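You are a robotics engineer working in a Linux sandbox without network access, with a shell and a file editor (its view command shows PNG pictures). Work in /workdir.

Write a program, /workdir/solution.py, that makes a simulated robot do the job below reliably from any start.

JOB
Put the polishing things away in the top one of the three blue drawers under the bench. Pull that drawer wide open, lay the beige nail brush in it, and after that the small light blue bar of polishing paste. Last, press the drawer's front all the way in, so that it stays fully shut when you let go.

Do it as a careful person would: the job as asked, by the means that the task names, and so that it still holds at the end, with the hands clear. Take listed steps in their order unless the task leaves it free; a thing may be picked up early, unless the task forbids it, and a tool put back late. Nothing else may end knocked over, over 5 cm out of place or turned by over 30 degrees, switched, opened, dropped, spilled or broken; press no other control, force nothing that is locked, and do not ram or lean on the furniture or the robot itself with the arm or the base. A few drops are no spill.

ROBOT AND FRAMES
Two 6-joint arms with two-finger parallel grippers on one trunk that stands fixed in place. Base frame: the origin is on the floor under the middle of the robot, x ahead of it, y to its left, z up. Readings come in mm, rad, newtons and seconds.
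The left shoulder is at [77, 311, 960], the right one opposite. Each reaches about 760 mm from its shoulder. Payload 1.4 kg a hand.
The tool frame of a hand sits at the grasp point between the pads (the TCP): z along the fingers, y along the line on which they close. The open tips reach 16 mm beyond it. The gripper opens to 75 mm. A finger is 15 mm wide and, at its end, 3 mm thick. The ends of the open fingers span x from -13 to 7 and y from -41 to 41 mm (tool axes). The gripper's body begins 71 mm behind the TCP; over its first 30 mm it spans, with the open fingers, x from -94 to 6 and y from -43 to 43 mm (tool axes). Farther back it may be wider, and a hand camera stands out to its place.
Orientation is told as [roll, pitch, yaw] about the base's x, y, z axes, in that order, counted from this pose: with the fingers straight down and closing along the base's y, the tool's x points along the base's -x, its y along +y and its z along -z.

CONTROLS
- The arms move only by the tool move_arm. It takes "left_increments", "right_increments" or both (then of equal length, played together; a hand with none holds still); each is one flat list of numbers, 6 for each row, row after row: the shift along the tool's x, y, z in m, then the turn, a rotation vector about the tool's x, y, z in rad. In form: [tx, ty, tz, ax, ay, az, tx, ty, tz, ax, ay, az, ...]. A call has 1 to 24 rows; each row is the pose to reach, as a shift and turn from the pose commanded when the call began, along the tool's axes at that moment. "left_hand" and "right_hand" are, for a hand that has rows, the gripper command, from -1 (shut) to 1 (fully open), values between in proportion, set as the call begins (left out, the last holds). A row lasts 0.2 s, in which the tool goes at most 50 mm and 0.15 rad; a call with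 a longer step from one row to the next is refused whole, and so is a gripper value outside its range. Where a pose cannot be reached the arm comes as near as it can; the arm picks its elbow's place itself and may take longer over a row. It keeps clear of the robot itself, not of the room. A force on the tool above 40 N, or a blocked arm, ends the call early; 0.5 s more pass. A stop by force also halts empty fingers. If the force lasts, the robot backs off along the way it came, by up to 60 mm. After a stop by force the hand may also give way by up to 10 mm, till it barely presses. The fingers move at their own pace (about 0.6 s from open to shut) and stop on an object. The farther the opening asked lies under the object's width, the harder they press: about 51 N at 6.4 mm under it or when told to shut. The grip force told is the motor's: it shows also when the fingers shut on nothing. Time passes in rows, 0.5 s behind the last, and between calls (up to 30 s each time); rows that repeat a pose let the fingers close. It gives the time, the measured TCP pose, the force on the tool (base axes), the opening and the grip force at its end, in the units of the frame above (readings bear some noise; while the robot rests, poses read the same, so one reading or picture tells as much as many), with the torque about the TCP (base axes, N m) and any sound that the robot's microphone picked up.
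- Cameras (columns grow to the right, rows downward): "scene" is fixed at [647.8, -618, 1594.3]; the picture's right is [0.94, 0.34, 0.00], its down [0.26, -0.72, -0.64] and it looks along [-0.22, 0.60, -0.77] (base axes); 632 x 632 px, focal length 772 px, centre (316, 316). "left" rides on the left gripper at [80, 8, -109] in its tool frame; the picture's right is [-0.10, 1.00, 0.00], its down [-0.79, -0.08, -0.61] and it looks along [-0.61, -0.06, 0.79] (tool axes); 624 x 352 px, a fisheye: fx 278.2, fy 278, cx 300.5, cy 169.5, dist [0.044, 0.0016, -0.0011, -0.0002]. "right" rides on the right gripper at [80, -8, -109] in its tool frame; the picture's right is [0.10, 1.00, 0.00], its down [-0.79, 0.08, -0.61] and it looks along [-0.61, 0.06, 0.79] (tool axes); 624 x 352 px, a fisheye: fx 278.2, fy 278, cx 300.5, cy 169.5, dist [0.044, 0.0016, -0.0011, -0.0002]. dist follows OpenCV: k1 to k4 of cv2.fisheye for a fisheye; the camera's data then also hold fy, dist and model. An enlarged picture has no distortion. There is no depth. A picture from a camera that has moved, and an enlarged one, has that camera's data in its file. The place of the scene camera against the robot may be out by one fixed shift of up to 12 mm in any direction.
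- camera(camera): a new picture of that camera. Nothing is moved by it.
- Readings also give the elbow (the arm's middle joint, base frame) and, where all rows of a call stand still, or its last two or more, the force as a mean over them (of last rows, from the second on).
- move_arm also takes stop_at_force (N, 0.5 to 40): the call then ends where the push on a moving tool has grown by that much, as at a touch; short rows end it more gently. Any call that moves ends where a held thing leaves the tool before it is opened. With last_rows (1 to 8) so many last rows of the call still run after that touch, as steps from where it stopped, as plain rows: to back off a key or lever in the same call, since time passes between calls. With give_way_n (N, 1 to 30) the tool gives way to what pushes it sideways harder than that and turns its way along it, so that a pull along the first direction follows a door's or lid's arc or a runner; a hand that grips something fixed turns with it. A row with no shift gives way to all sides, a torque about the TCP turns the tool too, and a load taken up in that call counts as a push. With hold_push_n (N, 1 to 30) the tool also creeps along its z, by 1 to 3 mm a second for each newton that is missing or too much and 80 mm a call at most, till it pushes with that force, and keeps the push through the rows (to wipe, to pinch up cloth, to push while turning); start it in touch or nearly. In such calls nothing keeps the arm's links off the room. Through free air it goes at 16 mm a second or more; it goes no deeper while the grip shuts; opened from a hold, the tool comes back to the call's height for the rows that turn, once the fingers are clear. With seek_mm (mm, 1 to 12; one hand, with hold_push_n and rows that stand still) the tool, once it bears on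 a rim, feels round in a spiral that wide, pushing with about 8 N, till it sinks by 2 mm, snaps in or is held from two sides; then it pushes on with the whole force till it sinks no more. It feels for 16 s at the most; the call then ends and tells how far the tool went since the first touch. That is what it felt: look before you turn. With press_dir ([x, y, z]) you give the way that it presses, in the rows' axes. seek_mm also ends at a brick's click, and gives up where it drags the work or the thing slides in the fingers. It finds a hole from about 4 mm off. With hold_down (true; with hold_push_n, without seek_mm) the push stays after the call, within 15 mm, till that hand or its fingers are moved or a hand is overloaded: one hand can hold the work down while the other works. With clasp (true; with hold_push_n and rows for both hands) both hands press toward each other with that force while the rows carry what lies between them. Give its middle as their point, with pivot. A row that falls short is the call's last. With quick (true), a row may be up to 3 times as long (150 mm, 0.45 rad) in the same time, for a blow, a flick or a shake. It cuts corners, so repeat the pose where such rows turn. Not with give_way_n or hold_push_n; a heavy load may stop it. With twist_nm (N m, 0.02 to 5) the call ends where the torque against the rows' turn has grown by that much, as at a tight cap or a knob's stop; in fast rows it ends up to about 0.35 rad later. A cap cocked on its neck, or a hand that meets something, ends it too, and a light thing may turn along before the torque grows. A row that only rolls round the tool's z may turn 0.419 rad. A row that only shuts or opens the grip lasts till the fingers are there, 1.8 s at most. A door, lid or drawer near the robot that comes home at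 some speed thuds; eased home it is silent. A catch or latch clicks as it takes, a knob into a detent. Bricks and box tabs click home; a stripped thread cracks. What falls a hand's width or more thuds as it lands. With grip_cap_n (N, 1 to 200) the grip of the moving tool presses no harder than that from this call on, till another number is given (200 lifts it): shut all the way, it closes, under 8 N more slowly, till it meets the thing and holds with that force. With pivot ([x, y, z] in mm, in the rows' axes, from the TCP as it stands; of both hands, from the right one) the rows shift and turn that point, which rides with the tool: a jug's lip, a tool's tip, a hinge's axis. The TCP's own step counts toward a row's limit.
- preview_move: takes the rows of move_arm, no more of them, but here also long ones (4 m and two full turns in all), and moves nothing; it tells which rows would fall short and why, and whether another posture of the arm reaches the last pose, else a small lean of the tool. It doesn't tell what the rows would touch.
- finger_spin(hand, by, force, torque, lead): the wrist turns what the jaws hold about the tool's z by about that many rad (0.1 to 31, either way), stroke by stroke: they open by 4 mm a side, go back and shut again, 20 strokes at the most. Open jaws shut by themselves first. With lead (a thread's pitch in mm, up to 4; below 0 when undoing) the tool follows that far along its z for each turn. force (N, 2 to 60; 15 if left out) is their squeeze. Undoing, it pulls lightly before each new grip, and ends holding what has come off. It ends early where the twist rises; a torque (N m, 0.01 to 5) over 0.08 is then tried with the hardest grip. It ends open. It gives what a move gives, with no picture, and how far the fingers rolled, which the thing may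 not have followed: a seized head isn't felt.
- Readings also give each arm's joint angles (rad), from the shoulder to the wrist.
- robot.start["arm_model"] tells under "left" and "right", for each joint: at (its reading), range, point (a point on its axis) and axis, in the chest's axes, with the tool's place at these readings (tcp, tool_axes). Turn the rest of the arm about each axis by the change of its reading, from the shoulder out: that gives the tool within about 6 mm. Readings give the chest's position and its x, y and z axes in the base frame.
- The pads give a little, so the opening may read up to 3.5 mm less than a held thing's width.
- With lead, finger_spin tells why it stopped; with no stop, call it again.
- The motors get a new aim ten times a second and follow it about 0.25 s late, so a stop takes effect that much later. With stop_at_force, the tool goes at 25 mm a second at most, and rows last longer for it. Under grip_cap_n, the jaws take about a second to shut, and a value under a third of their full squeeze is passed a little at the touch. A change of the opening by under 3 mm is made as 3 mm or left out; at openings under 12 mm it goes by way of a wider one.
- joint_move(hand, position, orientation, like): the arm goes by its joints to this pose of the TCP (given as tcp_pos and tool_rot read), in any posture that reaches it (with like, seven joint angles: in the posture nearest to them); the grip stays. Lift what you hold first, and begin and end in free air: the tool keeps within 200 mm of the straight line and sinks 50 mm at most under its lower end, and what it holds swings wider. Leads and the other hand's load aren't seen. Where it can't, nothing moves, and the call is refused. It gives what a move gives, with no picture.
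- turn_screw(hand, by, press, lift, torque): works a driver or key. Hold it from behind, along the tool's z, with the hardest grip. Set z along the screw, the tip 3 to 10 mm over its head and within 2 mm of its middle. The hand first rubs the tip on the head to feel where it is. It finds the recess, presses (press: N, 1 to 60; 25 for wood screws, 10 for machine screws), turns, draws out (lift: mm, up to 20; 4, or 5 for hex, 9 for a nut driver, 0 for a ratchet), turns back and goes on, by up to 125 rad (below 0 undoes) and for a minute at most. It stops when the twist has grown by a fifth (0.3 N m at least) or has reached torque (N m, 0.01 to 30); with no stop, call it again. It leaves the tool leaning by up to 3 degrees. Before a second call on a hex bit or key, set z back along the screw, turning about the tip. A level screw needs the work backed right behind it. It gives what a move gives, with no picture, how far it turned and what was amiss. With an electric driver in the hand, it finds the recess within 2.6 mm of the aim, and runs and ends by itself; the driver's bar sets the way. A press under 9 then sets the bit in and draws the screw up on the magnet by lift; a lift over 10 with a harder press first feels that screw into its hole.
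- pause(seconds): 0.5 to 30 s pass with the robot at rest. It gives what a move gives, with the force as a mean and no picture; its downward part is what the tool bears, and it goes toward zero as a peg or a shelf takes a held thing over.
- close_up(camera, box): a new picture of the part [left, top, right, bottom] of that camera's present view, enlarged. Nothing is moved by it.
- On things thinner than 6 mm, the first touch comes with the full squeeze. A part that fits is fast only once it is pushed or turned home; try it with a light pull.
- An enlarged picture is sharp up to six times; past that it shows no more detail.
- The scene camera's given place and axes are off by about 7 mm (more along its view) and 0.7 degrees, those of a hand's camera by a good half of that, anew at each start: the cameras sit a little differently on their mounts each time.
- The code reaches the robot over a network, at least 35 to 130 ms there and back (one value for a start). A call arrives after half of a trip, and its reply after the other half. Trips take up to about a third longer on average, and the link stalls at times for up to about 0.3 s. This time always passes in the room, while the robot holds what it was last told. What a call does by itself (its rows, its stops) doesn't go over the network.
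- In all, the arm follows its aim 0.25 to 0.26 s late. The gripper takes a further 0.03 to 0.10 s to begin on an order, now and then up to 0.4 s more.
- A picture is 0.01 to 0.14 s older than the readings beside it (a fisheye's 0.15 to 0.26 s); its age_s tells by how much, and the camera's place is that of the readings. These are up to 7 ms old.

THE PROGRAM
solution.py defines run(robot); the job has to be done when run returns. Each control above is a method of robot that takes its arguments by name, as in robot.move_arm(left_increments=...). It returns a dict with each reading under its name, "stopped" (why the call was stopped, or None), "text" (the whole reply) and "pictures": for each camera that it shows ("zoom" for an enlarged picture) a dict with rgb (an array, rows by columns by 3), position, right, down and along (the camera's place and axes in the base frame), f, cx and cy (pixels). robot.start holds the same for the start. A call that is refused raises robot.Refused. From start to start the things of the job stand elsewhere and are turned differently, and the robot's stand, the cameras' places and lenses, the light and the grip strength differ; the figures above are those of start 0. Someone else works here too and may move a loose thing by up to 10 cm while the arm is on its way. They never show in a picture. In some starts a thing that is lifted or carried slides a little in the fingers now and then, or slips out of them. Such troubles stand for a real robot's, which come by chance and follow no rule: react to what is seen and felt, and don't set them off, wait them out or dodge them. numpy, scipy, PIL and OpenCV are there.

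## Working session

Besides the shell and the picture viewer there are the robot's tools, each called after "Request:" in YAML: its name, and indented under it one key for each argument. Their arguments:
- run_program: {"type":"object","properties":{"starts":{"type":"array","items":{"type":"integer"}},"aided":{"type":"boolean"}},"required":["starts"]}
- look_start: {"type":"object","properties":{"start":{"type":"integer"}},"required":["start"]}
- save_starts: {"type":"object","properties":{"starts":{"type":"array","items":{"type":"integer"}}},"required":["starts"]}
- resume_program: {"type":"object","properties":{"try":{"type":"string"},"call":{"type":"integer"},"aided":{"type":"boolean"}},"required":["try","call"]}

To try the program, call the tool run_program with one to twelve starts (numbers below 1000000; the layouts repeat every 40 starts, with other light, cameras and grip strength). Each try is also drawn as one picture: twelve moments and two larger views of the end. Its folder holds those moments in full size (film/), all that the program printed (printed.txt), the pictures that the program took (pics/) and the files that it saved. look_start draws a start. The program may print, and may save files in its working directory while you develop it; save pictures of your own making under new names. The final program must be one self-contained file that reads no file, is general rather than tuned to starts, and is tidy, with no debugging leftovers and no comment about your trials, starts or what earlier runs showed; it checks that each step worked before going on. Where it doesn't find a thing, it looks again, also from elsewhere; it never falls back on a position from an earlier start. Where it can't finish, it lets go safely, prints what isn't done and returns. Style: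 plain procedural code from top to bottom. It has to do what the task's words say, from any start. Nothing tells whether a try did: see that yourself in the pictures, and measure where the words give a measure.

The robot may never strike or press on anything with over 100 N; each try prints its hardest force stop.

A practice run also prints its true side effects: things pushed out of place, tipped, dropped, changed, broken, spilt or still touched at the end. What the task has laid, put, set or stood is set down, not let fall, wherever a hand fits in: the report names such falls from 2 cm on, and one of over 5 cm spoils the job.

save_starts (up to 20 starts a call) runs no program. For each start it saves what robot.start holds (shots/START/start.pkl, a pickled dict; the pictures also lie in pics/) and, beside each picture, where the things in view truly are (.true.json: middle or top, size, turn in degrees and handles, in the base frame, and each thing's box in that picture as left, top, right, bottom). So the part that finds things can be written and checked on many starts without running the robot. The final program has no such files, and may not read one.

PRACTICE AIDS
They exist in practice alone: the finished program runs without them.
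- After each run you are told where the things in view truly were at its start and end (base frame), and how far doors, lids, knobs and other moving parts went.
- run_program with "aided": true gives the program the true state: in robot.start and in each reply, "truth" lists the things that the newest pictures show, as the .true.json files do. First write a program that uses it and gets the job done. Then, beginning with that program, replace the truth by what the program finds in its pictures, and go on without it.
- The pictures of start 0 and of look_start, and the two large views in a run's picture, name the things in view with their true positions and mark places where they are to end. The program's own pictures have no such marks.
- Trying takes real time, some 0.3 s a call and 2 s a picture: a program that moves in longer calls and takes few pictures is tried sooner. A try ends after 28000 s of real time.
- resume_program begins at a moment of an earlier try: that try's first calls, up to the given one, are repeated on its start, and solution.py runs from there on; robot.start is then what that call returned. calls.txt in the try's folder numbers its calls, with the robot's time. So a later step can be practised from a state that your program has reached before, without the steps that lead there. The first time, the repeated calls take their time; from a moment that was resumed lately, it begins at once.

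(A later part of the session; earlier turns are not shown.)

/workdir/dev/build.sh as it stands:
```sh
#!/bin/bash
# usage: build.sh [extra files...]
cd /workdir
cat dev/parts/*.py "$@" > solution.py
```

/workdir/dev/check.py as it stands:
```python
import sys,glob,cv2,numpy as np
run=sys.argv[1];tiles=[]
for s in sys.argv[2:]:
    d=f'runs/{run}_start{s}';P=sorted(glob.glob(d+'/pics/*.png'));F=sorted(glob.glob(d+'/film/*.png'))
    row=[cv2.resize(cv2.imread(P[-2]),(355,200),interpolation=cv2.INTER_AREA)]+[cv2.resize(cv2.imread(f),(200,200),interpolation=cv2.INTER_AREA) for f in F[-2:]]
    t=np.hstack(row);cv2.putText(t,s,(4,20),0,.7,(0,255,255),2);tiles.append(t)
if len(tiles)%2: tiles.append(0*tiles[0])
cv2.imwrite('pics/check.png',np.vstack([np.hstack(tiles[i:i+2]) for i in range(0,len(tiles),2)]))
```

View /workdir/pics/check.png

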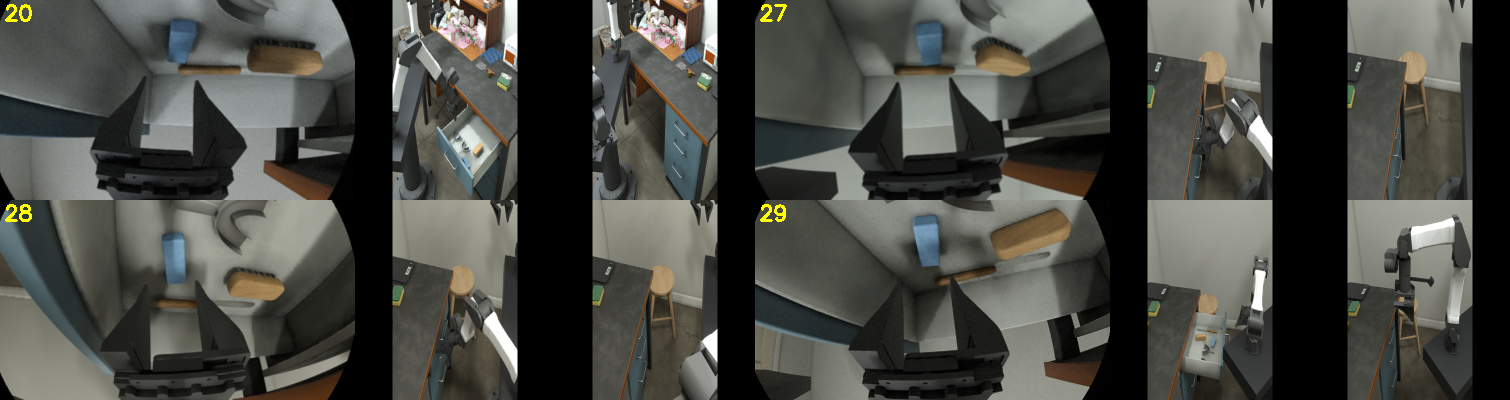

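Request:
run_program:
  starts: [30,31,32,33,34,35,36,37,38,39]

```text
start 30: the program ran to its end; ended at 235 s after 128 calls; force stops 0; side effects: none; picture: runs/025_start30/film.png
truly, at the start (base frame, mm): top drawer middle [771.0, 184.0, 612.0], slid to 0.0 (shut 0.0, open 320.0); nail brush middle [568.0, 244.0, 797.0], turned -10.0 degrees; polishing paste bar middle [483.0, 353.0, 789.0], turned -40.0 degrees
truly, at the end (base frame, mm): top drawer middle [771.0, 184.0, 612.0], slid to -0.0 (shut 0.0, open 320.0); torch head middle [361.0, 816.0, 917.0], turned -65.0 degrees; alcohol torch middle [361.0, 816.0, 844.0], turned -65.0 degrees
truly, parts that move: top drawer slides from 0 (shut) to 320 (open) mm: 0 at the start, 0 to 320 on the way, -0 at the end; middle drawer slides from 0 (shut) to 320 (open) mm: 0 at the start, 0 to 0 on the way, 0 at the end; curing box door turns from 0 (shut) to 115 (open) degrees: 0 at the start, 0 to 0 on the way, 0 at the end; kitchen scale tare button slides from 0 (shut) to 2 (open) mm: -0 at the start, -0 to -0 on the way, -0 at the end; start button slides from 0 (shut) to 3 (open) mm: -0 at the start, -0 to -0 on the way, -0 at the end; tooth box lid turns from 0 (shut) to 170 (open) degrees: -0 at the start, -0 to -0 on the way, -0 at the end; tooth box lid turns from 0 (shut) to 170 (open) degrees: -0 at the start, -0 to -0 on the way, -0 at the end; tooth box lid turns from 0 (shut) to 170 (open) degrees: -0 at the start, -0 to -0 on the way, -0 at the end
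The nail brush and the polishing paste are in the top drawer, and it is shut.

start 31: the program ran to its end; ended at 274 s after 146 calls; force stops 0; side effects: none; picture: runs/025_start31/film.png
truly, at the start (base frame, mm): top drawer middle [771.0, 114.0, 612.0], slid to 0.0 (shut 0.0, open 320.0); nail brush middle [689.0, 103.0, 797.0], turned -16.0 degrees; polishing paste bar middle [564.0, 134.0, 789.0], turned 8.0 degrees; torch head middle [361.0, 746.0, 917.0], turned -65.0 degrees; alcohol torch middle [361.0, 746.0, 844.0], turned -65.0 degrees; wax stick middle [520.0, 723.0, 785.0], turned -72.0 degrees; wax spatula middle [498.0, 753.0, 790.0], turned -85.0 degrees; wax stick middle [534.0, 731.0, 786.0], turned -75.0 degrees; lower wax rim middle [363.0, 841.0, 805.0], turned 7.0 degrees; lower jaw cast middle [363.0, 846.0, 792.0], turned 7.0 degrees; spirit lamp middle [451.0, 825.0, 802.0], turned -45.0 degrees
truly, at the end (base frame, mm): top drawer middle [771.0, 114.0, 612.0], slid to -0.0 (shut 0.0, open 320.0); nail brush middle [868.0, 147.0, 596.0], turned 60.0 degrees; polishing paste bar middle [800.0, 62.0, 588.0], turned -30.0 degrees; torch head middle [361.0, 746.0, 917.0], turned -65.0 degrees; alcohol torch middle [361.0, 746.0, 844.0], turned -65.0 degrees; lower wax rim middle [363.0, 841.0, 805.0], turned 7.0 degrees
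truly, parts that move: top drawer slides from 0 (shut) to 320 (open) mm: 0 at the start, 0 to 319.5 on the way, -0 at the end; middle drawer slides from 0 (shut) to 320 (open) mm: 0 at the start, 0 to 0 on the way, 0 at the end; tooth box lid turns from 0 (shut) to 170 (open) degrees: -0 at the start, -0 to -0 on the way, -0 at the end; curing box door turns from 0 (shut) to 115 (open) degrees: 0 at the start, 0 to 0 on the way, 0 at the end; tooth box lid turns from 0 (shut) to 170 (open) degrees: -0 at the start, -0 to -0 on the way, -0 at the end; tooth box lid turns from 0 (shut) to 170 (open) degrees: -0 at the start, -0 to -0 on the way, -0 at the end; tooth box lid turns from 0 (shut) to 170 (open) degrees: -0 at the start, -0 to -0 on the way, -0 at the end; kitchen scale tare button slides from 0 (shut) to 2 (open) mm: -0 at the start, -0 to -0 on the way, -0 at the end
The nail brush and the polishing paste are in the top drawer, and it is shut.

start 32: the program ran to its end; ended at 239 s after 132 calls; force stops 0; side effects: none; picture: runs/025_start32/film.png
truly, at the start (base frame, mm): top drawer middle [750.0, -206.0, 612.0], slid to 0.0 (shut 0.0, open 320.0); nail brush middle [707.0, -184.0, 797.0], turned 68.0 degrees; polishing paste bar middle [738.0, 9.0, 789.0], turned 129.0 degrees
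truly, at the end (base frame, mm): top drawer middle [750.0, -206.0, 612.0], slid to -0.0 (shut 0.0, open 320.0)
truly, parts that move: top drawer slides from 0 (shut) to 320 (open) mm: 0 at the start, 0 to 320 on the way, -0 at the end; middle drawer slides from 0 (shut) to 320 (open) mm: 0 at the start, 0 to 0 on the way, 0 at the end; kitchen scale tare button slides from 0 (shut) to 2 (open) mm: -0 at the start, -0 to -0 on the way, -0 at the end; start button slides from 0 (shut) to 3 (open) mm: -0 at the start, -0 to -0 on the way, -0 at the end; curing box door turns from 0 (shut) to 115 (open) degrees: 0 at the start, 0 to 0 on the way, 0 at the end; lathe switch turns from 0 (shut) to 44 (open) degrees: -0 at the start, -0 to -0 on the way, -0 at the end
The nail brush and the polishing paste are in the top drawer, and it is shut.

start 33: the program ran to its end; ended at 234 s after 131 calls; force stops 0; side effects: none; picture: runs/025_start33/film.png
truly, at the start (base frame, mm): top drawer middle [826.0, -65.0, 612.0], slid to 0.0 (shut 0.0, open 320.0); nail brush middle [671.0, -84.0, 797.0], turned 87.0 degrees; polishing paste bar middle [715.0, 139.0, 789.0], turned 105.0 degrees
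truly, at the end (base frame, mm): top drawer middle [826.0, -65.0, 612.0], slid to -0.0 (shut 0.0, open 320.0); nail brush middle [916.0, -128.0, 596.0], turned 1.0 degrees; drawer top top [860.0, -65.0, 579.0], turned -90.0 degrees; polishing paste bar middle [800.0, -120.0, 588.0], turned 106.0 degrees
truly, parts that move: top drawer slides from 0 (shut) to 320 (open) mm: 0 at the start, 0 to 315.1 on the way, -0 at the end; middle drawer slides from 0 (shut) to 320 (open) mm: 0 at the start, 0 to 0 on the way, 0 at the end; curing box door turns from 0 (shut) to 115 (open) degrees: 0 at the start, 0 to 0 on the way, 0 at the end
The nail brush and the polishing paste are in the top drawer, and it is shut.

start 34: the program ran to its end; ended at 215 s after 121 calls; force stops 0; side effects: none; picture: runs/025_start34/film.png
truly, at the start (base frame, mm): top drawer middle [574.0, -665.0, 612.0], slid to 0.0 (shut 0.0, open 320.0); nail brush middle [516.0, -638.0, 797.0], turned 2.0 degrees; polishing paste bar middle [716.0, -396.0, 789.0], turned 172.0 degrees
truly, at the end (base frame, mm): top drawer middle [574.0, -665.0, 612.0], slid to -0.0 (shut 0.0, open 320.0); nail brush middle [596.0, -785.0, 596.0], turned -45.0 degrees; polishing paste bar middle [523.0, -692.0, 588.0], turned 60.0 degrees
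truly, parts that move: top drawer slides from 0 (shut) to 320 (open) mm: 0 at the start, 0 to 319.6 on the way, -0 at the end; middle drawer slides from 0 (shut) to 320 (open) mm: 0 at the start, 0 to 0 on the way, 0 at the end; kitchen scale tare button slides from 0 (shut) to 2 (open) mm: -0 at the start, -0 to -0 on the way, -0 at the end; start button slides from 0 (shut) to 3 (open) mm: -0 at the start, -0 to -0 on the way, -0 at the end; curing box door turns from 0 (shut) to 115 (open) degrees: 0 at the start, 0 to 0 on the way, 0 at the end; lathe switch turns from 0 (shut) to 44 (open) degrees: -0 at the start, -0 to -0 on the way, -0 at the end; tooth box lid turns from 0 (shut) to 170 (open) degrees: -0 at the start, -0 to -0 on the way, -0 at the end
The nail brush and the polishing paste are in the top drawer, and it is shut.

start 35: the program ran to its end; ended at 275 s after 148 calls; force stops 0; side effects: none; picture: runs/025_start35/film.png
truly, at the start (base frame, mm): top drawer middle [826.0, -65.0, 612.0], slid to 0.0 (shut 0.0, open 320.0); nail brush middle [733.0, 43.0, 797.0], turned -120.0 degrees; polishing paste bar middle [753.0, 224.0, 789.0], turned -13.0 degrees
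truly, at the end (base frame, mm): top drawer middle [826.0, -65.0, 612.0], slid to -0.0 (shut 0.0, open 320.0); nail brush middle [934.0, -138.0, 596.0], turned 180.0 degrees; drawer top top [860.0, -65.0, 579.0], turned -90.0 degrees; polishing paste bar middle [806.0, -120.0, 588.0], turned -77.0 degrees
truly, parts that move: top drawer slides from 0 (shut) to 320 (open) mm: 0 at the start, 0 to 319.6 on the way, -0 at the end; middle drawer slides from 0 (shut) to 320 (open) mm: 0 at the start, 0 to 0 on the way, 0 at the end; kitchen scale tare button slides from 0 (shut) to 2 (open) mm: -0 at the start, -0 to -0 on the way, -0 at the end; curing box door turns from 0 (shut) to 115 (open) degrees: 0 at the start, 0 to 0 on the way, 0 at the end; start button slides from 0 (shut) to 3 (open) mm: -0 at the start, -0 to -0 on the way, -0 at the end; tooth box lid turns from 0 (shut) to 170 (open) degrees: -0 at the start, -0 to -0 on the way, -0 at the end
The nail brush and the polishing paste are in the top drawer, and it is shut.

start 36: the program ran to its end; ended at 262 s after 140 calls; force stops 0; side effects: none; picture: runs/025_start36/film.png
truly, at the start (base frame, mm): top drawer middle [776.0, -65.0, 612.0], slid to 0.0 (shut 0.0, open 320.0); nail brush middle [719.0, 6.0, 797.0], turned -89.0 degrees; polishing paste bar middle [667.0, 206.0, 789.0], turned -87.0 degrees
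truly, at the end (base frame, mm): top drawer middle [776.0, -65.0, 612.0], slid to -0.0 (shut 0.0, open 320.0)
truly, parts that move: top drawer slides from 0 (shut) to 320 (open) mm: 0 at the start, 0 to 312.5 on the way, -0 at the end; middle drawer slides from 0 (shut) to 320 (open) mm: 0 at the start, 0 to 0 on the way, 0 at the end; kitchen scale tare button slides from 0 (shut) to 2 (open) mm: -0 at the start, -0 to -0 on the way, -0 at the end; curing box door turns from 0 (shut) to 115 (open) degrees: 0 at the start, 0 to 0 on the way, 0 at the end; start button slides from 0 (shut) to 3 (open) mm: -0 at the start, -0 to -0 on the way, -0 at the end
The nail brush and the polishing paste are in the top drawer, and it is shut.

start 37: the program ran to its end; ended at 255 s after 126 calls; force stops 0; side effects: none; picture: runs/025_start37/film.png
truly, at the start (base frame, mm): top drawer middle [771.0, 114.0, 612.0], slid to 0.0 (shut 0.0, open 320.0); nail brush middle [677.0, 119.0, 797.0], turned -23.0 degrees; polishing paste bar middle [501.0, 271.0, 789.0], turned 23.0 degrees
truly, at the end (base frame, mm): top drawer middle [771.0, 114.0, 612.0], slid to -0.0 (shut 0.0, open 320.0); nail brush middle [660.0, 162.0, 598.0], turned -30.0 degrees; torch head middle [361.0, 746.0, 917.0], turned -65.0 degrees; alcohol torch middle [361.0, 746.0, 844.0], turned -65.0 degrees
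truly, parts that move: top drawer slides from 0 (shut) to 320 (open) mm: 0 at the start, 0 to 316.8 on the way, -0 at the end; middle drawer slides from 0 (shut) to 320 (open) mm: 0 at the start, 0 to 0 on the way, 0 at the end; tooth box lid turns from 0 (shut) to 170 (open) degrees: -0 at the start, -0 to -0 on the way, -0 at the end; tooth box lid turns from 0 (shut) to 170 (open) degrees: -0 at the start, -0 to -0 on the way, -0 at the end; tooth box lid turns from 0 (shut) to 170 (open) degrees: -0 at the start, -0 to -0 on the way, -0 at the end; tooth box lid turns from 0 (shut) to 170 (open) degrees: -0 at the start, -0 to -0 on the way, -0 at the end; curing box door turns from 0 (shut) to 115 (open) degrees: 0 at the start, 0 to 0 on the way, 0 at the end; start button slides from 0 (shut) to 3 (open) mm: -0 at the start, -0 to -0 on the way, -0 at the end
The nail brush and the polishing paste are in the top drawer, and it is shut.

start 38: the program ran to its end; ended at 240 s after 131 calls; force stops 0; side effects: none; picture: runs/025_start38/film.png
truly, at the start (base frame, mm): top drawer middle [826.0, -65.0, 612.0], slid to 0.0 (shut 0.0, open 320.0); nail brush middle [715.0, 39.0, 797.0], turned -156.0 degrees; polishing paste bar middle [670.0, 159.0, 789.0], turned 126.0 degrees
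truly, at the end (base frame, mm): top drawer middle [826.0, -65.0, 612.0], slid to -0.0 (shut 0.0, open 320.0); nail brush middle [916.0, -135.0, 596.0], turned 180.0 degrees; drawer top top [860.0, -65.0, 579.0], turned -90.0 degrees; polishing paste bar middle [795.0, -121.0, 588.0], turned 104.0 degrees
truly, parts that move: top drawer slides from 0 (shut) to 320 (open) mm: 0 at the start, 0 to 314.6 on the way, -0 at the end; middle drawer slides from 0 (shut) to 320 (open) mm: 0 at the start, 0 to 0 on the way, 0 at the end; kitchen scale tare button slides from 0 (shut) to 2 (open) mm: -0 at the start, -0 to -0 on the way, -0 at the end; curing box door turns from 0 (shut) to 115 (open) degrees: 0 at the start, 0 to 0 on the way, 0 at the end
The nail brush and the polishing paste are in the top drawer, and it is shut.

start 39: the program ran to its end; ended at 423 s after 201 calls; force stops 0; side effects: none; picture: runs/025_start39/film.png
truly, at the start (base frame, mm): top drawer middle [771.0, 114.0, 612.0], slid to 0.0 (shut 0.0, open 320.0); nail brush middle [703.0, 119.0, 797.0], turned -118.0 degrees; polishing paste bar middle [569.0, 177.0, 789.0], turned -133.0 degrees
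truly, at the end (base frame, mm): top drawer middle [771.0, 114.0, 612.0], slid to -0.0 (shut 0.0, open 320.0); nail brush middle [789.0, 56.0, 596.0], turned 149.0 degrees; torch head middle [361.0, 746.0, 917.0], turned -65.0 degrees; alcohol torch middle [361.0, 746.0, 844.0], turned -65.0 degrees; lower wax rim middle [363.0, 841.0, 805.0], turned 7.0 degrees
truly, parts that move: top drawer slides from 0 (shut) to 320 (open) mm: 0 at the start, 0 to 317.5 on the way, -0 at the end; middle drawer slides from 0 (shut) to 320 (open) mm: 0 at the start, 0 to 0 on the way, 0 at the end; tooth box lid turns from 0 (shut) to 170 (open) degrees: -0 at the start, -0 to -0 on the way, -0 at the end; tooth box lid turns from 0 (shut) to 170 (open) degrees: -0 at the start, -0 to -0 on the way, -0 at the end; tooth box lid turns from 0 (shut) to 170 (open) degrees: -0 at the start, -0 to -0 on the way, -0 at the end; tooth box lid turns from 0 (shut) to 170 (open) degrees: -0 at the start, -0 to -0 on the way, -0 at the end; kitchen scale tare button slides from 0 (shut) to 2 (open) mm: -0 at the start, -0 to -0 on the way, -0 at the end; curing box door turns from 0 (shut) to 115 (open) degrees: 0 at the start, 0 to 0 on the way, 0 at the end
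The nail brush and the polishing paste are in the top drawer, and it is shut.
```

```bash
cd /workdir; md5sum solution.py; python3 dev/check.py 025 30 32 36 37 39; ls runs/025_start37/pics | tr '\n' ' '; echo; ls runs/025_start39/pics | grep png | tr '\n' ' '; cat runs/025_start37/printed.txt | head
```

```text
fadbf2eea212608f1aa5557b98215f1c  solution.py
000_left.json 000_left.png 000_right.json 000_right.png 000_scene.json 000_scene.png 001_right.json 001_right.png 002_scene.json 002_scene.png 003_left.json 003_left.png 010_left.json 010_left.png 013_left.json 013_left.png 015_left.json 015_left.png 022_right.json 022_right.png 025_right.json 025_right.png 027_right.json 027_right.png 031_right.json 031_right.png 044_right.json 044_right.png 051_left.json 051_left.png 055_scene.json 055_scene.png 059_left.json 059_left.png 063_left.json 063_left.png 065_left.json 065_left.png 069_left.json 069_left.png 089_left.json 089_left.png 097_right.json 097_right.png 100_right.json 100_right.png 129_right.json 129_right.png 148_right.json 148_right.png 
000_left.png 000_right.png 000_scene.png 001_right.png 002_scene.png 003_left.png 010_left.png 013_left.png 015_left.png 022_right.png 025_right.png 027_right.png 031_right.png 044_right.png 048_right.png 050_right.png 053_scene.png 057_right.png 060_right.png 067_left.png 071_left.png 089_right.png 091_right.png 098_left.png 101_left.png 119_right.png 125_left.png 129_left.png 146_right.png 150_right.png 171_right.png 176_right.png 179_right.png 181_right.png 184_right.png 212_right.png 231_right.png The nail brush and the polishing paste are in the top drawer, and it is shut.
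```

View /workdir/pics/check.png

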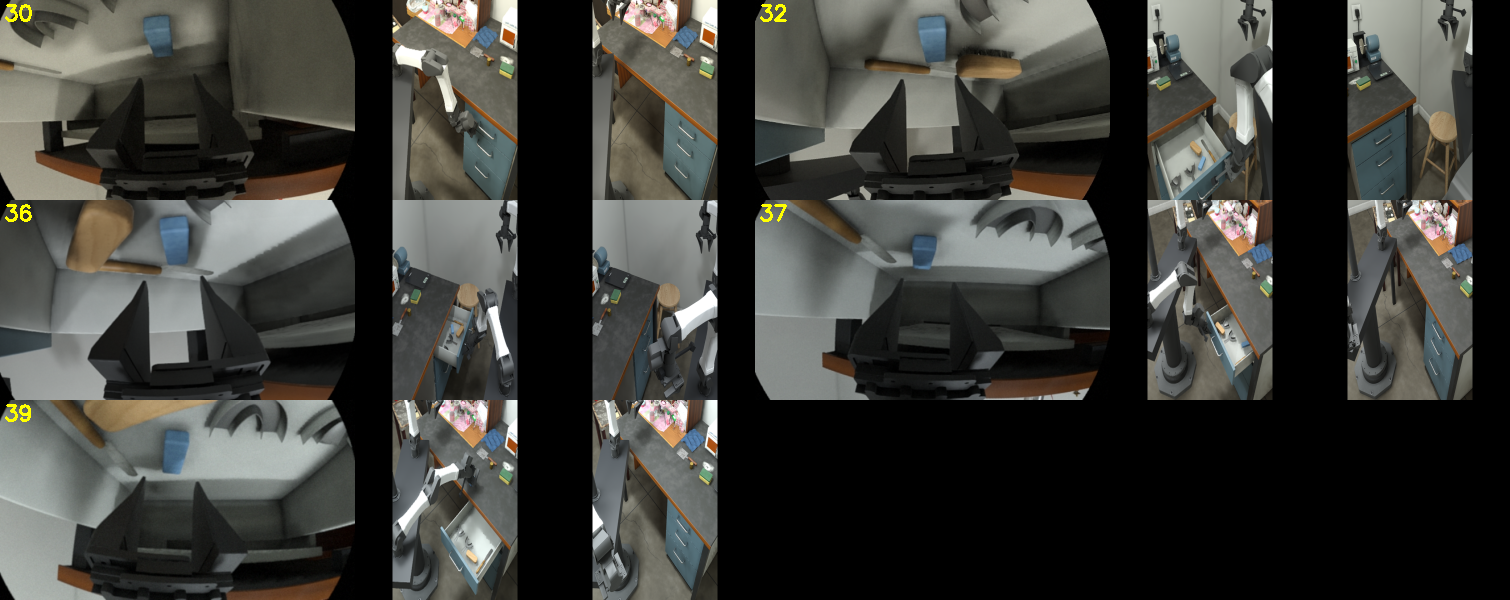

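```bash
cd /workdir; ls runs/025_start30/pics | grep png | tr '\n' ' '; python3 - <<'E'
import cv2,glob,numpy as np
def pics(s): return sorted(glob.glob(f'runs/025_start{s}/pics/*.png'))
A=[p for p in pics(30) if 'scene' not in p];B=[p for p in pics(37) if 'scene' not in p]
sel=[A[-5],A[-6],B[-5],B[-6]]
print(sel)
ims=[cv2.imread(p) for p in sel]
F=[sorted(glob.glob(f'runs/025_start{s}/film/*.png')) for s in (30,37)]
print(len(F[0]),cv2.imread(F[0][0]).shape)
cv2.imwrite('pics/m2.png',np.vstack([np.hstack(ims[:2]),np.hstack(ims[2:])]))
E
```

```text
000_left.png 000_right.png 000_scene.png 001_right.png 002_scene.png 003_left.png 010_left.png 013_left.png 015_left.png 022_right.png 025_right.png 027_right.png 031_right.png 045_right.png 054_left.png 058_scene.png 060_left.png 064_left.png 089_left.png 094_left.png 098_left.png 122_left.png 148_left.png ['runs/025_start30/pics/089_left.png', 'runs/025_start30/pics/064_left.png', 'runs/025_start37/pics/089_left.png', 'runs/025_start37/pics/069_left.png']
12 (400, 640, 3)
```

View /workdir/pics/m2.png

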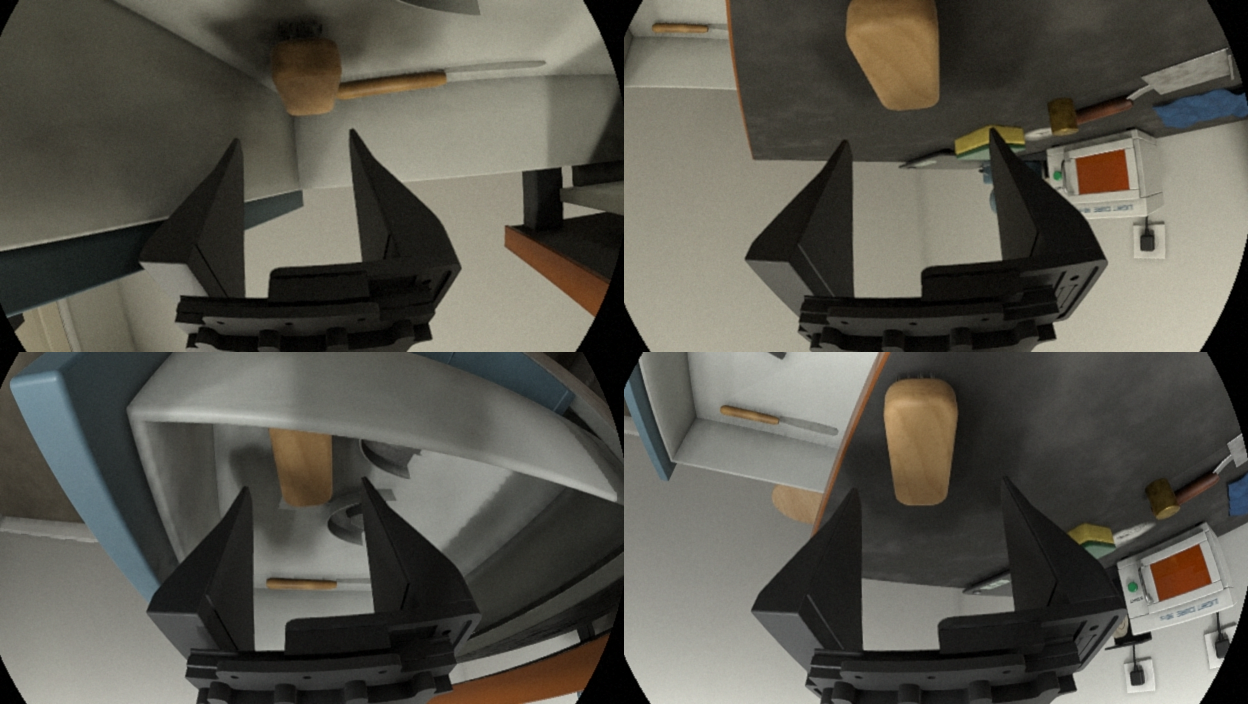

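View /workdir/runs/025_start37/film.png

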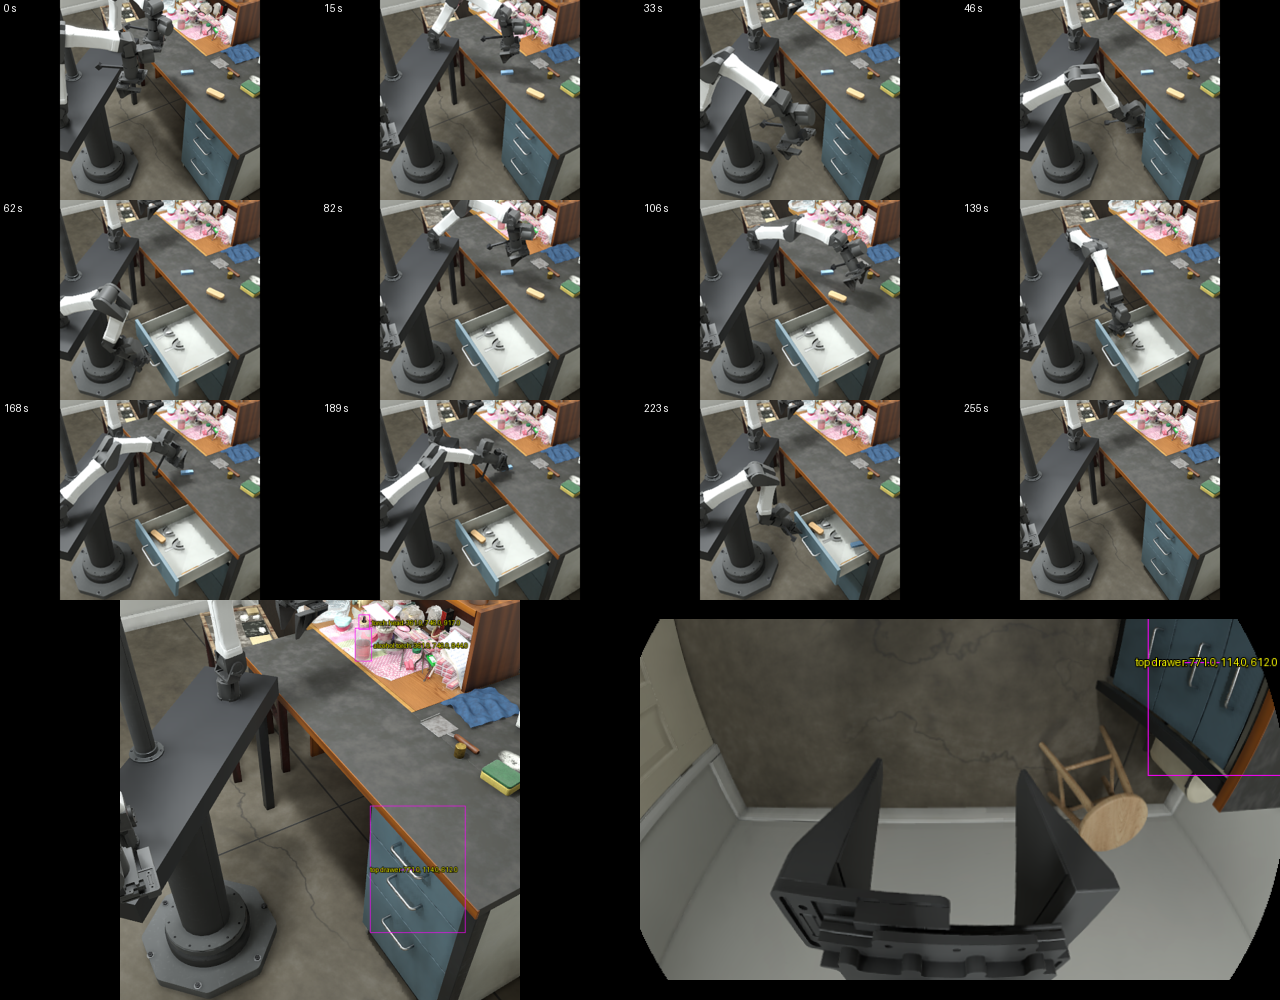

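```bash
cd /workdir; cat > dev/t36.py <<'E'
import sys,glob,cv2,os,numpy as np
for d in sys.argv[1:]:
    P=[(int(os.path.basename(p)[:3]),p) for p in sorted(glob.glob(d+'/pics/*.png'))]
    k0=max(n for n,p in P if 'scene' in p and n<70);seq=''
    for (n,p),(m,_) in zip(P,P[1:]):
        if n<=k0: continue
        if 'scene' in p: seq+=' scene';continue
        im=cv2.imread(p).max(2).astype(float);mid=im[190:235,270:320].mean();fing=min(im[250:275,c:c+20].mean() for c in range(150,440,10))
        spread=[c for c in range(100,520,5) if im[255:275,c:c+5].mean()<fing+14]
        shut=im[215:250,262:325].mean()<fing+16 and im[240:262,150:185].mean()>fing+16
        seq+=' .' if m-n<11 else ' %s%d'%('S' if shut else 'G',m-n)
    print(d[5:],seq)
E
python3 dev/t36.py runs/024_start2? runs/025_start3?; echo; python3 dev/t36.py runs/022_start{174,170,161} runs/015_start{93,95}
```

```text
024_start20  . . . S17 . G29 . . G16 . G27 G19
024_start21  . . G27 . . G29 G17
024_start22  . . . S18 . S16 . G15 . G23 . . G27 G22
024_start23  . G29 . . G14 . G28 G19
024_start24  . G25 . . G27 G23
024_start25  . G22 . G17 . S17 . G24 . . G28 G18
024_start26  . G27 . . G18 . G27 G23
024_start27  . . G22 . . G27 G23
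024_start28  . G25 . . G28 G22
024_start29  . . . G16 . G18 scene . G21 . . G29 G24
025_start30  . G25 . . G24 G26
025_start31  . S19 . G28 . . G28 G21
025_start32  . G30 . . G31 G16
025_start33  . G30 . . G29 G23
025_start34  . G25 . . G29 G23
025_start35  . S16 . G26 . . G30 G23
025_start36  . . . S17 . G18 . . G27 G19
025_start37  . . . G20 . . G29 G19
025_start38  . G32 . . G24 G23
025_start39  . . . S18 . . . S18 . . S17 . G21 . . . . G28 G19

022_start174  . . . S21 . G25 . . S18 . G27 G18
022_start170  . S18 . . G23 . . G24 G22
022_start161  . S15 . . G25 . . G26 G21
015_start93  . S15 . S15 . G17 scene . G17 scene . G14 scene . G27 . . G28 G20
015_start95  . . . . G24 . . G29 G17
```

```bash
cd /workdir; python3 - <<'E'
import glob,cv2,os,numpy as np
rows=[]
for s,gaps in ((20,[16]),(22,[15]),(23,[14]),(25,[22,17]),(26,[18]),(29,[16,18])):
    P=[(int(os.path.basename(p)[:3]),p) for p in sorted(glob.glob(f'runs/024_start{s}/pics/*.png'))]
    k0=max(n for n,p in P if 'scene' in p and n<70)
    for g in gaps:
        idx=[i for i in range(len(P)-2) if P[i][0]>k0 and P[i+1][0]-P[i][0]==g]
        i=idx[-1] if s in(20,22) else idx[0]
        r=[]
        for n,p in P[i:i+2]:
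            t=cv2.resize(cv2.imread(p),(312,176),interpolation=cv2.INTER_AREA);cv2.putText(t,f'{s}:{n}',(4,168),0,.55,(0,255,255),2);r.append(t)
        rows.append(np.hstack(r))
cv2.imwrite('pics/m2.png',np.vstack([np.hstack(rows[i:i+2]) for i in range(0,8,2)]))
E
```

```text
(no output)
```

View /workdir/pics/m2.png

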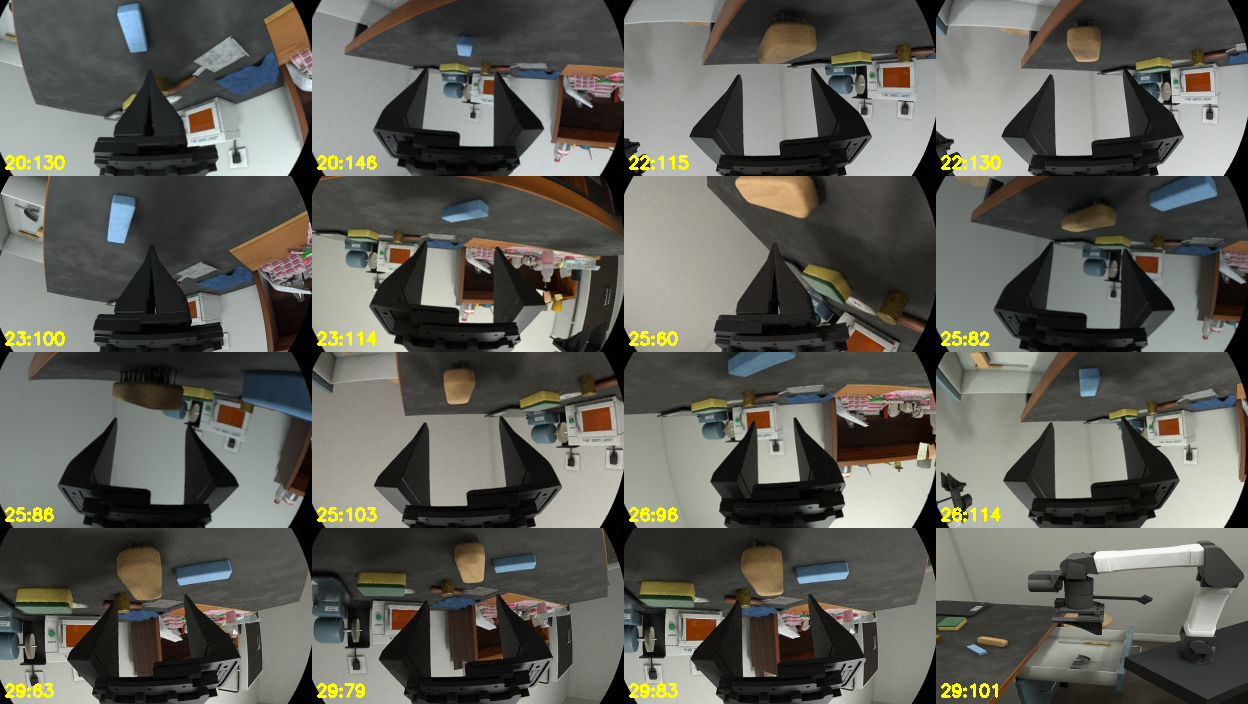

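```bash
cd /workdir; cmp solution.py /tmp/final_v1.py && cp solution.py dev/final_v1.py; dev/build.sh dev/logwrap.py
```

```text
(no output)
```

Request:
run_program:
  starts: [22,25,29,37]
  aided: true

```text
start 22: the program ran to its end; ended at 262 s after 146 calls; force stops 0; side effects: none; picture: runs/026_start22/film.png
truly, at the start (base frame, mm): top drawer middle [826.0, -65.0, 612.0], slid to 0.0 (shut 0.0, open 320.0); nail brush middle [731.0, 40.0, 797.0], turned 109.0 degrees; polishing paste bar middle [665.0, 197.0, 789.0], turned -23.0 degrees
truly, at the end (base frame, mm): top drawer middle [826.0, -65.0, 612.0], slid to -0.0 (shut 0.0, open 320.0); nail brush middle [763.0, -120.0, 596.0], turned 75.0 degrees; polishing paste bar middle [843.0, -120.0, 588.0], turned -60.0 degrees
truly, parts that move: top drawer slides from 0 (shut) to 320 (open) mm: 0 at the start, 0 to 311.6 on the way, -0 at the end; middle drawer slides from 0 (shut) to 320 (open) mm: 0 at the start, 0 to 0 on the way, 0 at the end; kitchen scale tare button slides from 0 (shut) to 2 (open) mm: -0 at the start, -0 to -0 on the way, -0 at the end
The nail brush and the polishing paste are in the top drawer, and it is shut. calls 147

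start 25: the program ran to its end; ended at 352 s after 180 calls; force stops 0; side effects: none; picture: runs/026_start25/film.png
truly, at the start (base frame, mm): top drawer middle [771.0, 114.0, 612.0], slid to 0.0 (shut 0.0, open 320.0); nail brush middle [670.0, 113.0, 797.0], turned 111.0 degrees; polishing paste bar middle [542.0, 152.0, 789.0], turned -9.0 degrees; torch head middle [361.0, 746.0, 917.0], turned -65.0 degrees; alcohol torch middle [361.0, 746.0, 844.0], turned -65.0 degrees; wax stick middle [520.0, 723.0, 785.0], turned -72.0 degrees; wax spatula middle [498.0, 753.0, 790.0], turned -85.0 degrees; wax stick middle [533.0, 731.0, 786.0], turned -75.0 degrees; lower wax rim middle [363.0, 841.0, 805.0], turned 7.0 degrees
truly, at the end (base frame, mm): top drawer middle [771.0, 114.0, 612.0], slid to -0.0 (shut 0.0, open 320.0); nail brush middle [875.0, 116.0, 596.0], turned -150.0 degrees; polishing paste bar middle [777.0, 46.0, 588.0], turned -60.0 degrees; torch head middle [361.0, 746.0, 917.0], turned -65.0 degrees; alcohol torch middle [361.0, 746.0, 844.0], turned -65.0 degrees; lower wax rim middle [363.0, 841.0, 805.0], turned 7.0 degrees
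truly, parts that move: top drawer slides from 0 (shut) to 320 (open) mm: 0 at the start, 0 to 315 on the way, -0 at the end; middle drawer slides from 0 (shut) to 320 (open) mm: 0 at the start, 0 to 0 on the way, 0 at the end; tooth box lid turns from 0 (shut) to 170 (open) degrees: -0 at the start, -0 to -0 on the way, -0 at the end; tooth box lid turns from 0 (shut) to 170 (open) degrees: -0 at the start, -0 to -0 on the way, -0 at the end; tooth box lid turns from 0 (shut) to 170 (open) degrees: -0 at the start, -0 to -0 on the way, -0 at the end; tooth box lid turns from 0 (shut) to 170 (open) degrees: -0 at the start, -0 to -0 on the way, -0 at the end; curing box door turns from 0 (shut) to 115 (open) degrees: 0 at the start, 0 to 0 on the way, 0 at the end; start button slides from 0 (shut) to 3 (open) mm: -0 at the start, -0 to -0 on the way, -0 at the end
 69 !! landed 39.77148542350403 [-12.5, -6.1, 16.8]
 69 !! not held 74.8 true [ 67.9  63.6 797. ] rel [ 11.6 -23.2 -43.3] yaw-tool -26 tilt 0 z [780.0, 814.0]
The nail brush and the polishing paste are in the top drawer, and it is shut. calls 181

start 29: the program ran to its end; ended at 224 s after 126 calls; force stops 0; side effects: none; picture: runs/026_start29/film.png
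truly, at the start (base frame, mm): top drawer middle [665.0, 573.0, 612.0], slid to 0.0 (shut 0.0, open 320.0); nail brush middle [572.0, 598.0, 797.0], turned -93.0 degrees; polishing paste bar middle [491.0, 684.0, 789.0], turned -172.0 degrees
truly, at the end (base frame, mm): top drawer middle [665.0, 573.0, 612.0], slid to -0.0 (shut 0.0, open 320.0)
truly, parts that move: top drawer slides from 0 (shut) to 320 (open) mm: 0 at the start, 0 to 308.9 on the way, -0 at the end; middle drawer slides from 0 (shut) to 320 (open) mm: 0 at the start, 0 to 0 on the way, 0 at the end; kitchen scale tare button slides from 0 (shut) to 2 (open) mm: -0 at the start, -0 to -0 on the way, -0 at the end; curing box door turns from 0 (shut) to 115 (open) degrees: 0 at the start, 0 to 0 on the way, 0 at the end; start button slides from 0 (shut) to 3 (open) mm: -0 at the start, -0 to -0 on the way, -0 at the end; tooth box lid turns from 0 (shut) to 170 (open) degrees: -0 at the start, -0 to -0 on the way, -0 at the end
The nail brush and the polishing paste are in the top drawer, and it is shut. calls 127

start 37: the program ran to its end; ended at 254 s after 129 calls; force stops 0; side effects: none; picture: runs/026_start37/film.png
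truly, at the start (base frame, mm): top drawer middle [771.0, 114.0, 612.0], slid to 0.0 (shut 0.0, open 320.0); nail brush middle [677.0, 119.0, 797.0], turned -23.0 degrees; polishing paste bar middle [501.0, 271.0, 789.0], turned 23.0 degrees
truly, at the end (base frame, mm): top drawer middle [771.0, 114.0, 612.0], slid to -0.0 (shut 0.0, open 320.0); nail brush middle [796.0, 263.0, 596.0], turned 30.0 degrees; polishing paste bar middle [658.0, 163.0, 590.0], turned -45.0 degrees; torch head middle [361.0, 746.0, 917.0], turned -65.0 degrees; alcohol torch middle [361.0, 746.0, 844.0], turned -65.0 degrees
truly, parts that move: top drawer slides from 0 (shut) to 320 (open) mm: 0 at the start, 0 to 320 on the way, -0 at the end; middle drawer slides from 0 (shut) to 320 (open) mm: 0 at the start, 0 to 0 on the way, 0 at the end; tooth box lid turns from 0 (shut) to 170 (open) degrees: -0 at the start, -0 to -0 on the way, -0 at the end; tooth box lid turns from 0 (shut) to 170 (open) degrees: -0 at the start, -0 to -0 on the way, -0 at the end; tooth box lid turns from 0 (shut) to 170 (open) degrees: -0 at the start, -0 to -0 on the way, -0 at the end; tooth box lid turns from 0 (shut) to 170 (open) degrees: -0 at the start, -0 to -0 on the way, -0 at the end; tooth box lid turns from 0 (shut) to 170 (open) degrees: -0 at the start, -0 to -0 on the way, -0 at the end; curing box door turns from 0 (shut) to 115 (open) degrees: 0 at the start, 0 to 0 on the way, 0 at the end
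108 !! left as it is True 1
The nail brush and the polishing paste are in the top drawer, and it is shut. calls 130
```

```bash
cd /workdir; cp dev/final_v1.py solution.py; r=$(ls runs | tail -1 | cut -c1-3); for s in 22 25 29 37; do echo "== $r $s"; grep -E "plan |gripped|lifted|!!|places" runs/${r}_start$s/debug.txt | sed -E 's/ z \[.*//' | cut -c1-135; done
```

```text
== 026 22
 44 plan PUSH turn right cost 5.0 [24. 17.  0. 36. 69.] at [ 61.  67. 784.] 107 true [ 54.  56. 797.] rel [ 20.7 -14.9 -74.4] yaw-tool 
 66 plan left cost 5.0 lean 60 skew 24 along -23 at [ 47.  26. 782.] 105 true [ 37.  29. 797.] rel [ 45.  -65.7 -73.3] yaw-tool -47 til
 66 places [   3. -202.  -60. -105.   40.] [  3. -10.  72.   0.  52.]
 77 gripped 35.8 17.7 true [ 44.  29. 797.] rel [ 14.2 -15.3  -7.1] yaw-tool -3 tilt 0
 78 lifted 35.5 true [ 36.  32. 820.] rel [ 11.9 -17.3 -12.9] yaw-tool -2 tilt 7
 96 plan left cost 2.0 lean 44 skew 0 along 0 at [ 18. 266. 782.] 157 true [ 17. 262. 789.] rel [ 59.2  -3.7 -66.6] yaw-tool -9 tilt 0
 96 places [   2.3 -130.   -60.   -60.    46. ] [  2.6 -34.   72.    0.   46. ]
104 gripped 24.7 19.3 true [ 18. 263. 789.] rel [ 1.5 -3.2 -7.8] yaw-tool 1 tilt 0
105 lifted 24.7 true [ 10. 264. 817.] rel [  0.6  -3.2 -11.4] yaw-tool -0 tilt 2
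== 026 25
 43 plan PUSH turn left cost 9.6 [-40.  -0.   0.  50.  54.] at [108.  61. 775.] 65 true [105.4  71.4 797. ] rel [ 66.3  -0.4 -67. ] yaw
 61 plan right cost 7.5 lean 72 skew 24 along -30 at [ 71.  59. 782.] 109 true [ 67.9  63.6 797. ] rel [106.1  -5.1 -97.4] yaw-tool -45
 61 places [  2.2 -48.  -72.    0.   46. ] [  3.3 -48.  -48.    0.   46. ]
 69 !! landed 39.77148542350403 [-12.5, -6.1, 16.8]
 69 gripped 74.8 0.0 true [ 67.9  63.6 797. ] rel [ 11.6 -23.2 -43.3] yaw-tool -26 tilt 0
 69 lifted 74.8 true [ 67.9  63.6 797. ] rel [ 11.6 -23.2 -43.3] yaw-tool -26 tilt 0
 69 !! not held 74.8 true [ 67.9  63.6 797. ] rel [ 11.6 -23.2 -43.3] yaw-tool -26 tilt 0
 77 plan PUSH turn left cost 7.0 [-28. -29.   0.  50.  39.] at [ 69.  53. 776.] 111 true [ 67.9  63.6 797. ] rel [ 48.4   0.  -73. ] ya
 97 plan right cost 0.9 lean 56 skew 8 along 0 at [ 31.  25. 785.] -42 true [ 25.5  26.9 797. ] rel [ 47.8 -10.2 -68.9] yaw-tool -23 ti
 97 places [  1.8 -72.  -72.  -15.   46. ] [   2.5 -204.   -60.  -105.    40. ]
111 gripped 35.7 17.8 true [ 26.2  27.6 797. ] rel [-3.4  0.4 -4.9] yaw-tool -2 tilt 0
112 lifted 35.7 true [ 18.4  29.7 825. ] rel [-5.1  1.6 -5. ] yaw-tool -2 tilt 3
131 plan right cost 1.0 lean 60 skew 16 along 0 at [ 47. 183. 784.] 126 true [ 42.4 189.5 789. ] rel [ 56.5 -10.5 -59.7] yaw-tool -13 t
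131 places [   0.5 -192.   -60.  -105.    40. ] [   0.5 -168.   -60.   -75.    40. ]
144 gripped 24.5 16.2 true [ 41.  189.5 789. ] rel [-9.3  1.2 -7.8] yaw-tool -0 tilt 0
145 lifted 24.5 true [ 33.2 188.8 816. ] rel [-9.3 -0.4 -8.8] yaw-tool -1 tilt 3
== 026 29
 44 plan left cost 0.4 lean 48 skew 0 along 0 at [134.  85. 784.] 43 true [128.7  83.4 797. ] rel [ 76.   26.9 -71.2] yaw-tool 1 tilt 0
 44 places [  0.6 -53.  -60.    0.   46. ] [   0.6 -197.   -60.  -105.    40. ]
 55 gripped 35.6 16.3 true [130.8  81.3 797. ] rel [-5.7  0.8 -5.7] yaw-tool -0 tilt 0
 56 lifted 35.6 true [127.3  83.4 838. ] rel [-3.2  2.5 -6.5] yaw-tool -0 tilt 2
 71 plan left cost 0.0 lean 40 skew 0 along 0 at [139. 193. 783.] -35 true [132.2 201.5 789. ] rel [ 48.1  -6.4 -72.1] yaw-tool 5 tilt 
 71 places [   0. -185.  -60.  -90.   40.] [   0. -161.  -60.  -75.   40.]
 83 gripped 24.6 16.1 true [132.9 202.2 789. ] rel [ -9.3   2.3 -12.9] yaw-tool -1 tilt 0
 84 lifted 24.6 true [123.7 202.9 819. ] rel [-10.8   3.3 -15.1] yaw-tool -1 tilt 3
== 026 37
 45 plan left cost 2.4 lean 40 skew 0 along -8 at [121.  61. 781.] 112 true [114.6  70.7 797. ] rel [ 41.8  -0.1 -84.7] yaw-tool -1 til
 45 places [  3.7 -26.   84.  -15.   52. ] [  4.6 -38.   48.  -30.   52. ]
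 56 gripped 35.6 16.4 true [116.7  70.  797. ] rel [-4.6 -0.9 -4.1] yaw-tool 0 tilt 0
 57 lifted 35.6 true [114.6  73.5 841. ] rel [-6.6  1.  -4.8] yaw-tool 1 tilt 1
 76 plan left cost 1.3 lean 16 skew 0 along 0 at [105. 300. 780.] -23 true [ 97.6 302.6 789. ] rel [ 10.4 -11.7 -83.8] yaw-tool -2 tilt
 76 places [   1.4 -206.   108.   -90.    16. ] [   1.8 -182.   120.   -75.    16. ]
 86 gripped 24.6 15.8 true [ 99.7 307.6 789. ] rel [-7.5  2.6 -6.9] yaw-tool 0 tilt 0
 87 lifted 24.6 true [ 97.6 308.3 829. ] rel [-8.6  3.1 -8.3] yaw-tool 0 tilt 2
108 plan right cost 0.8 lean 6 skew -0 along 0 at [-199.   76.  579.] 90 true [-200.1  115.3  590. ] rel [  29.4   -2.7 -124.7] yaw-too
108 !! left as it is True 1
```

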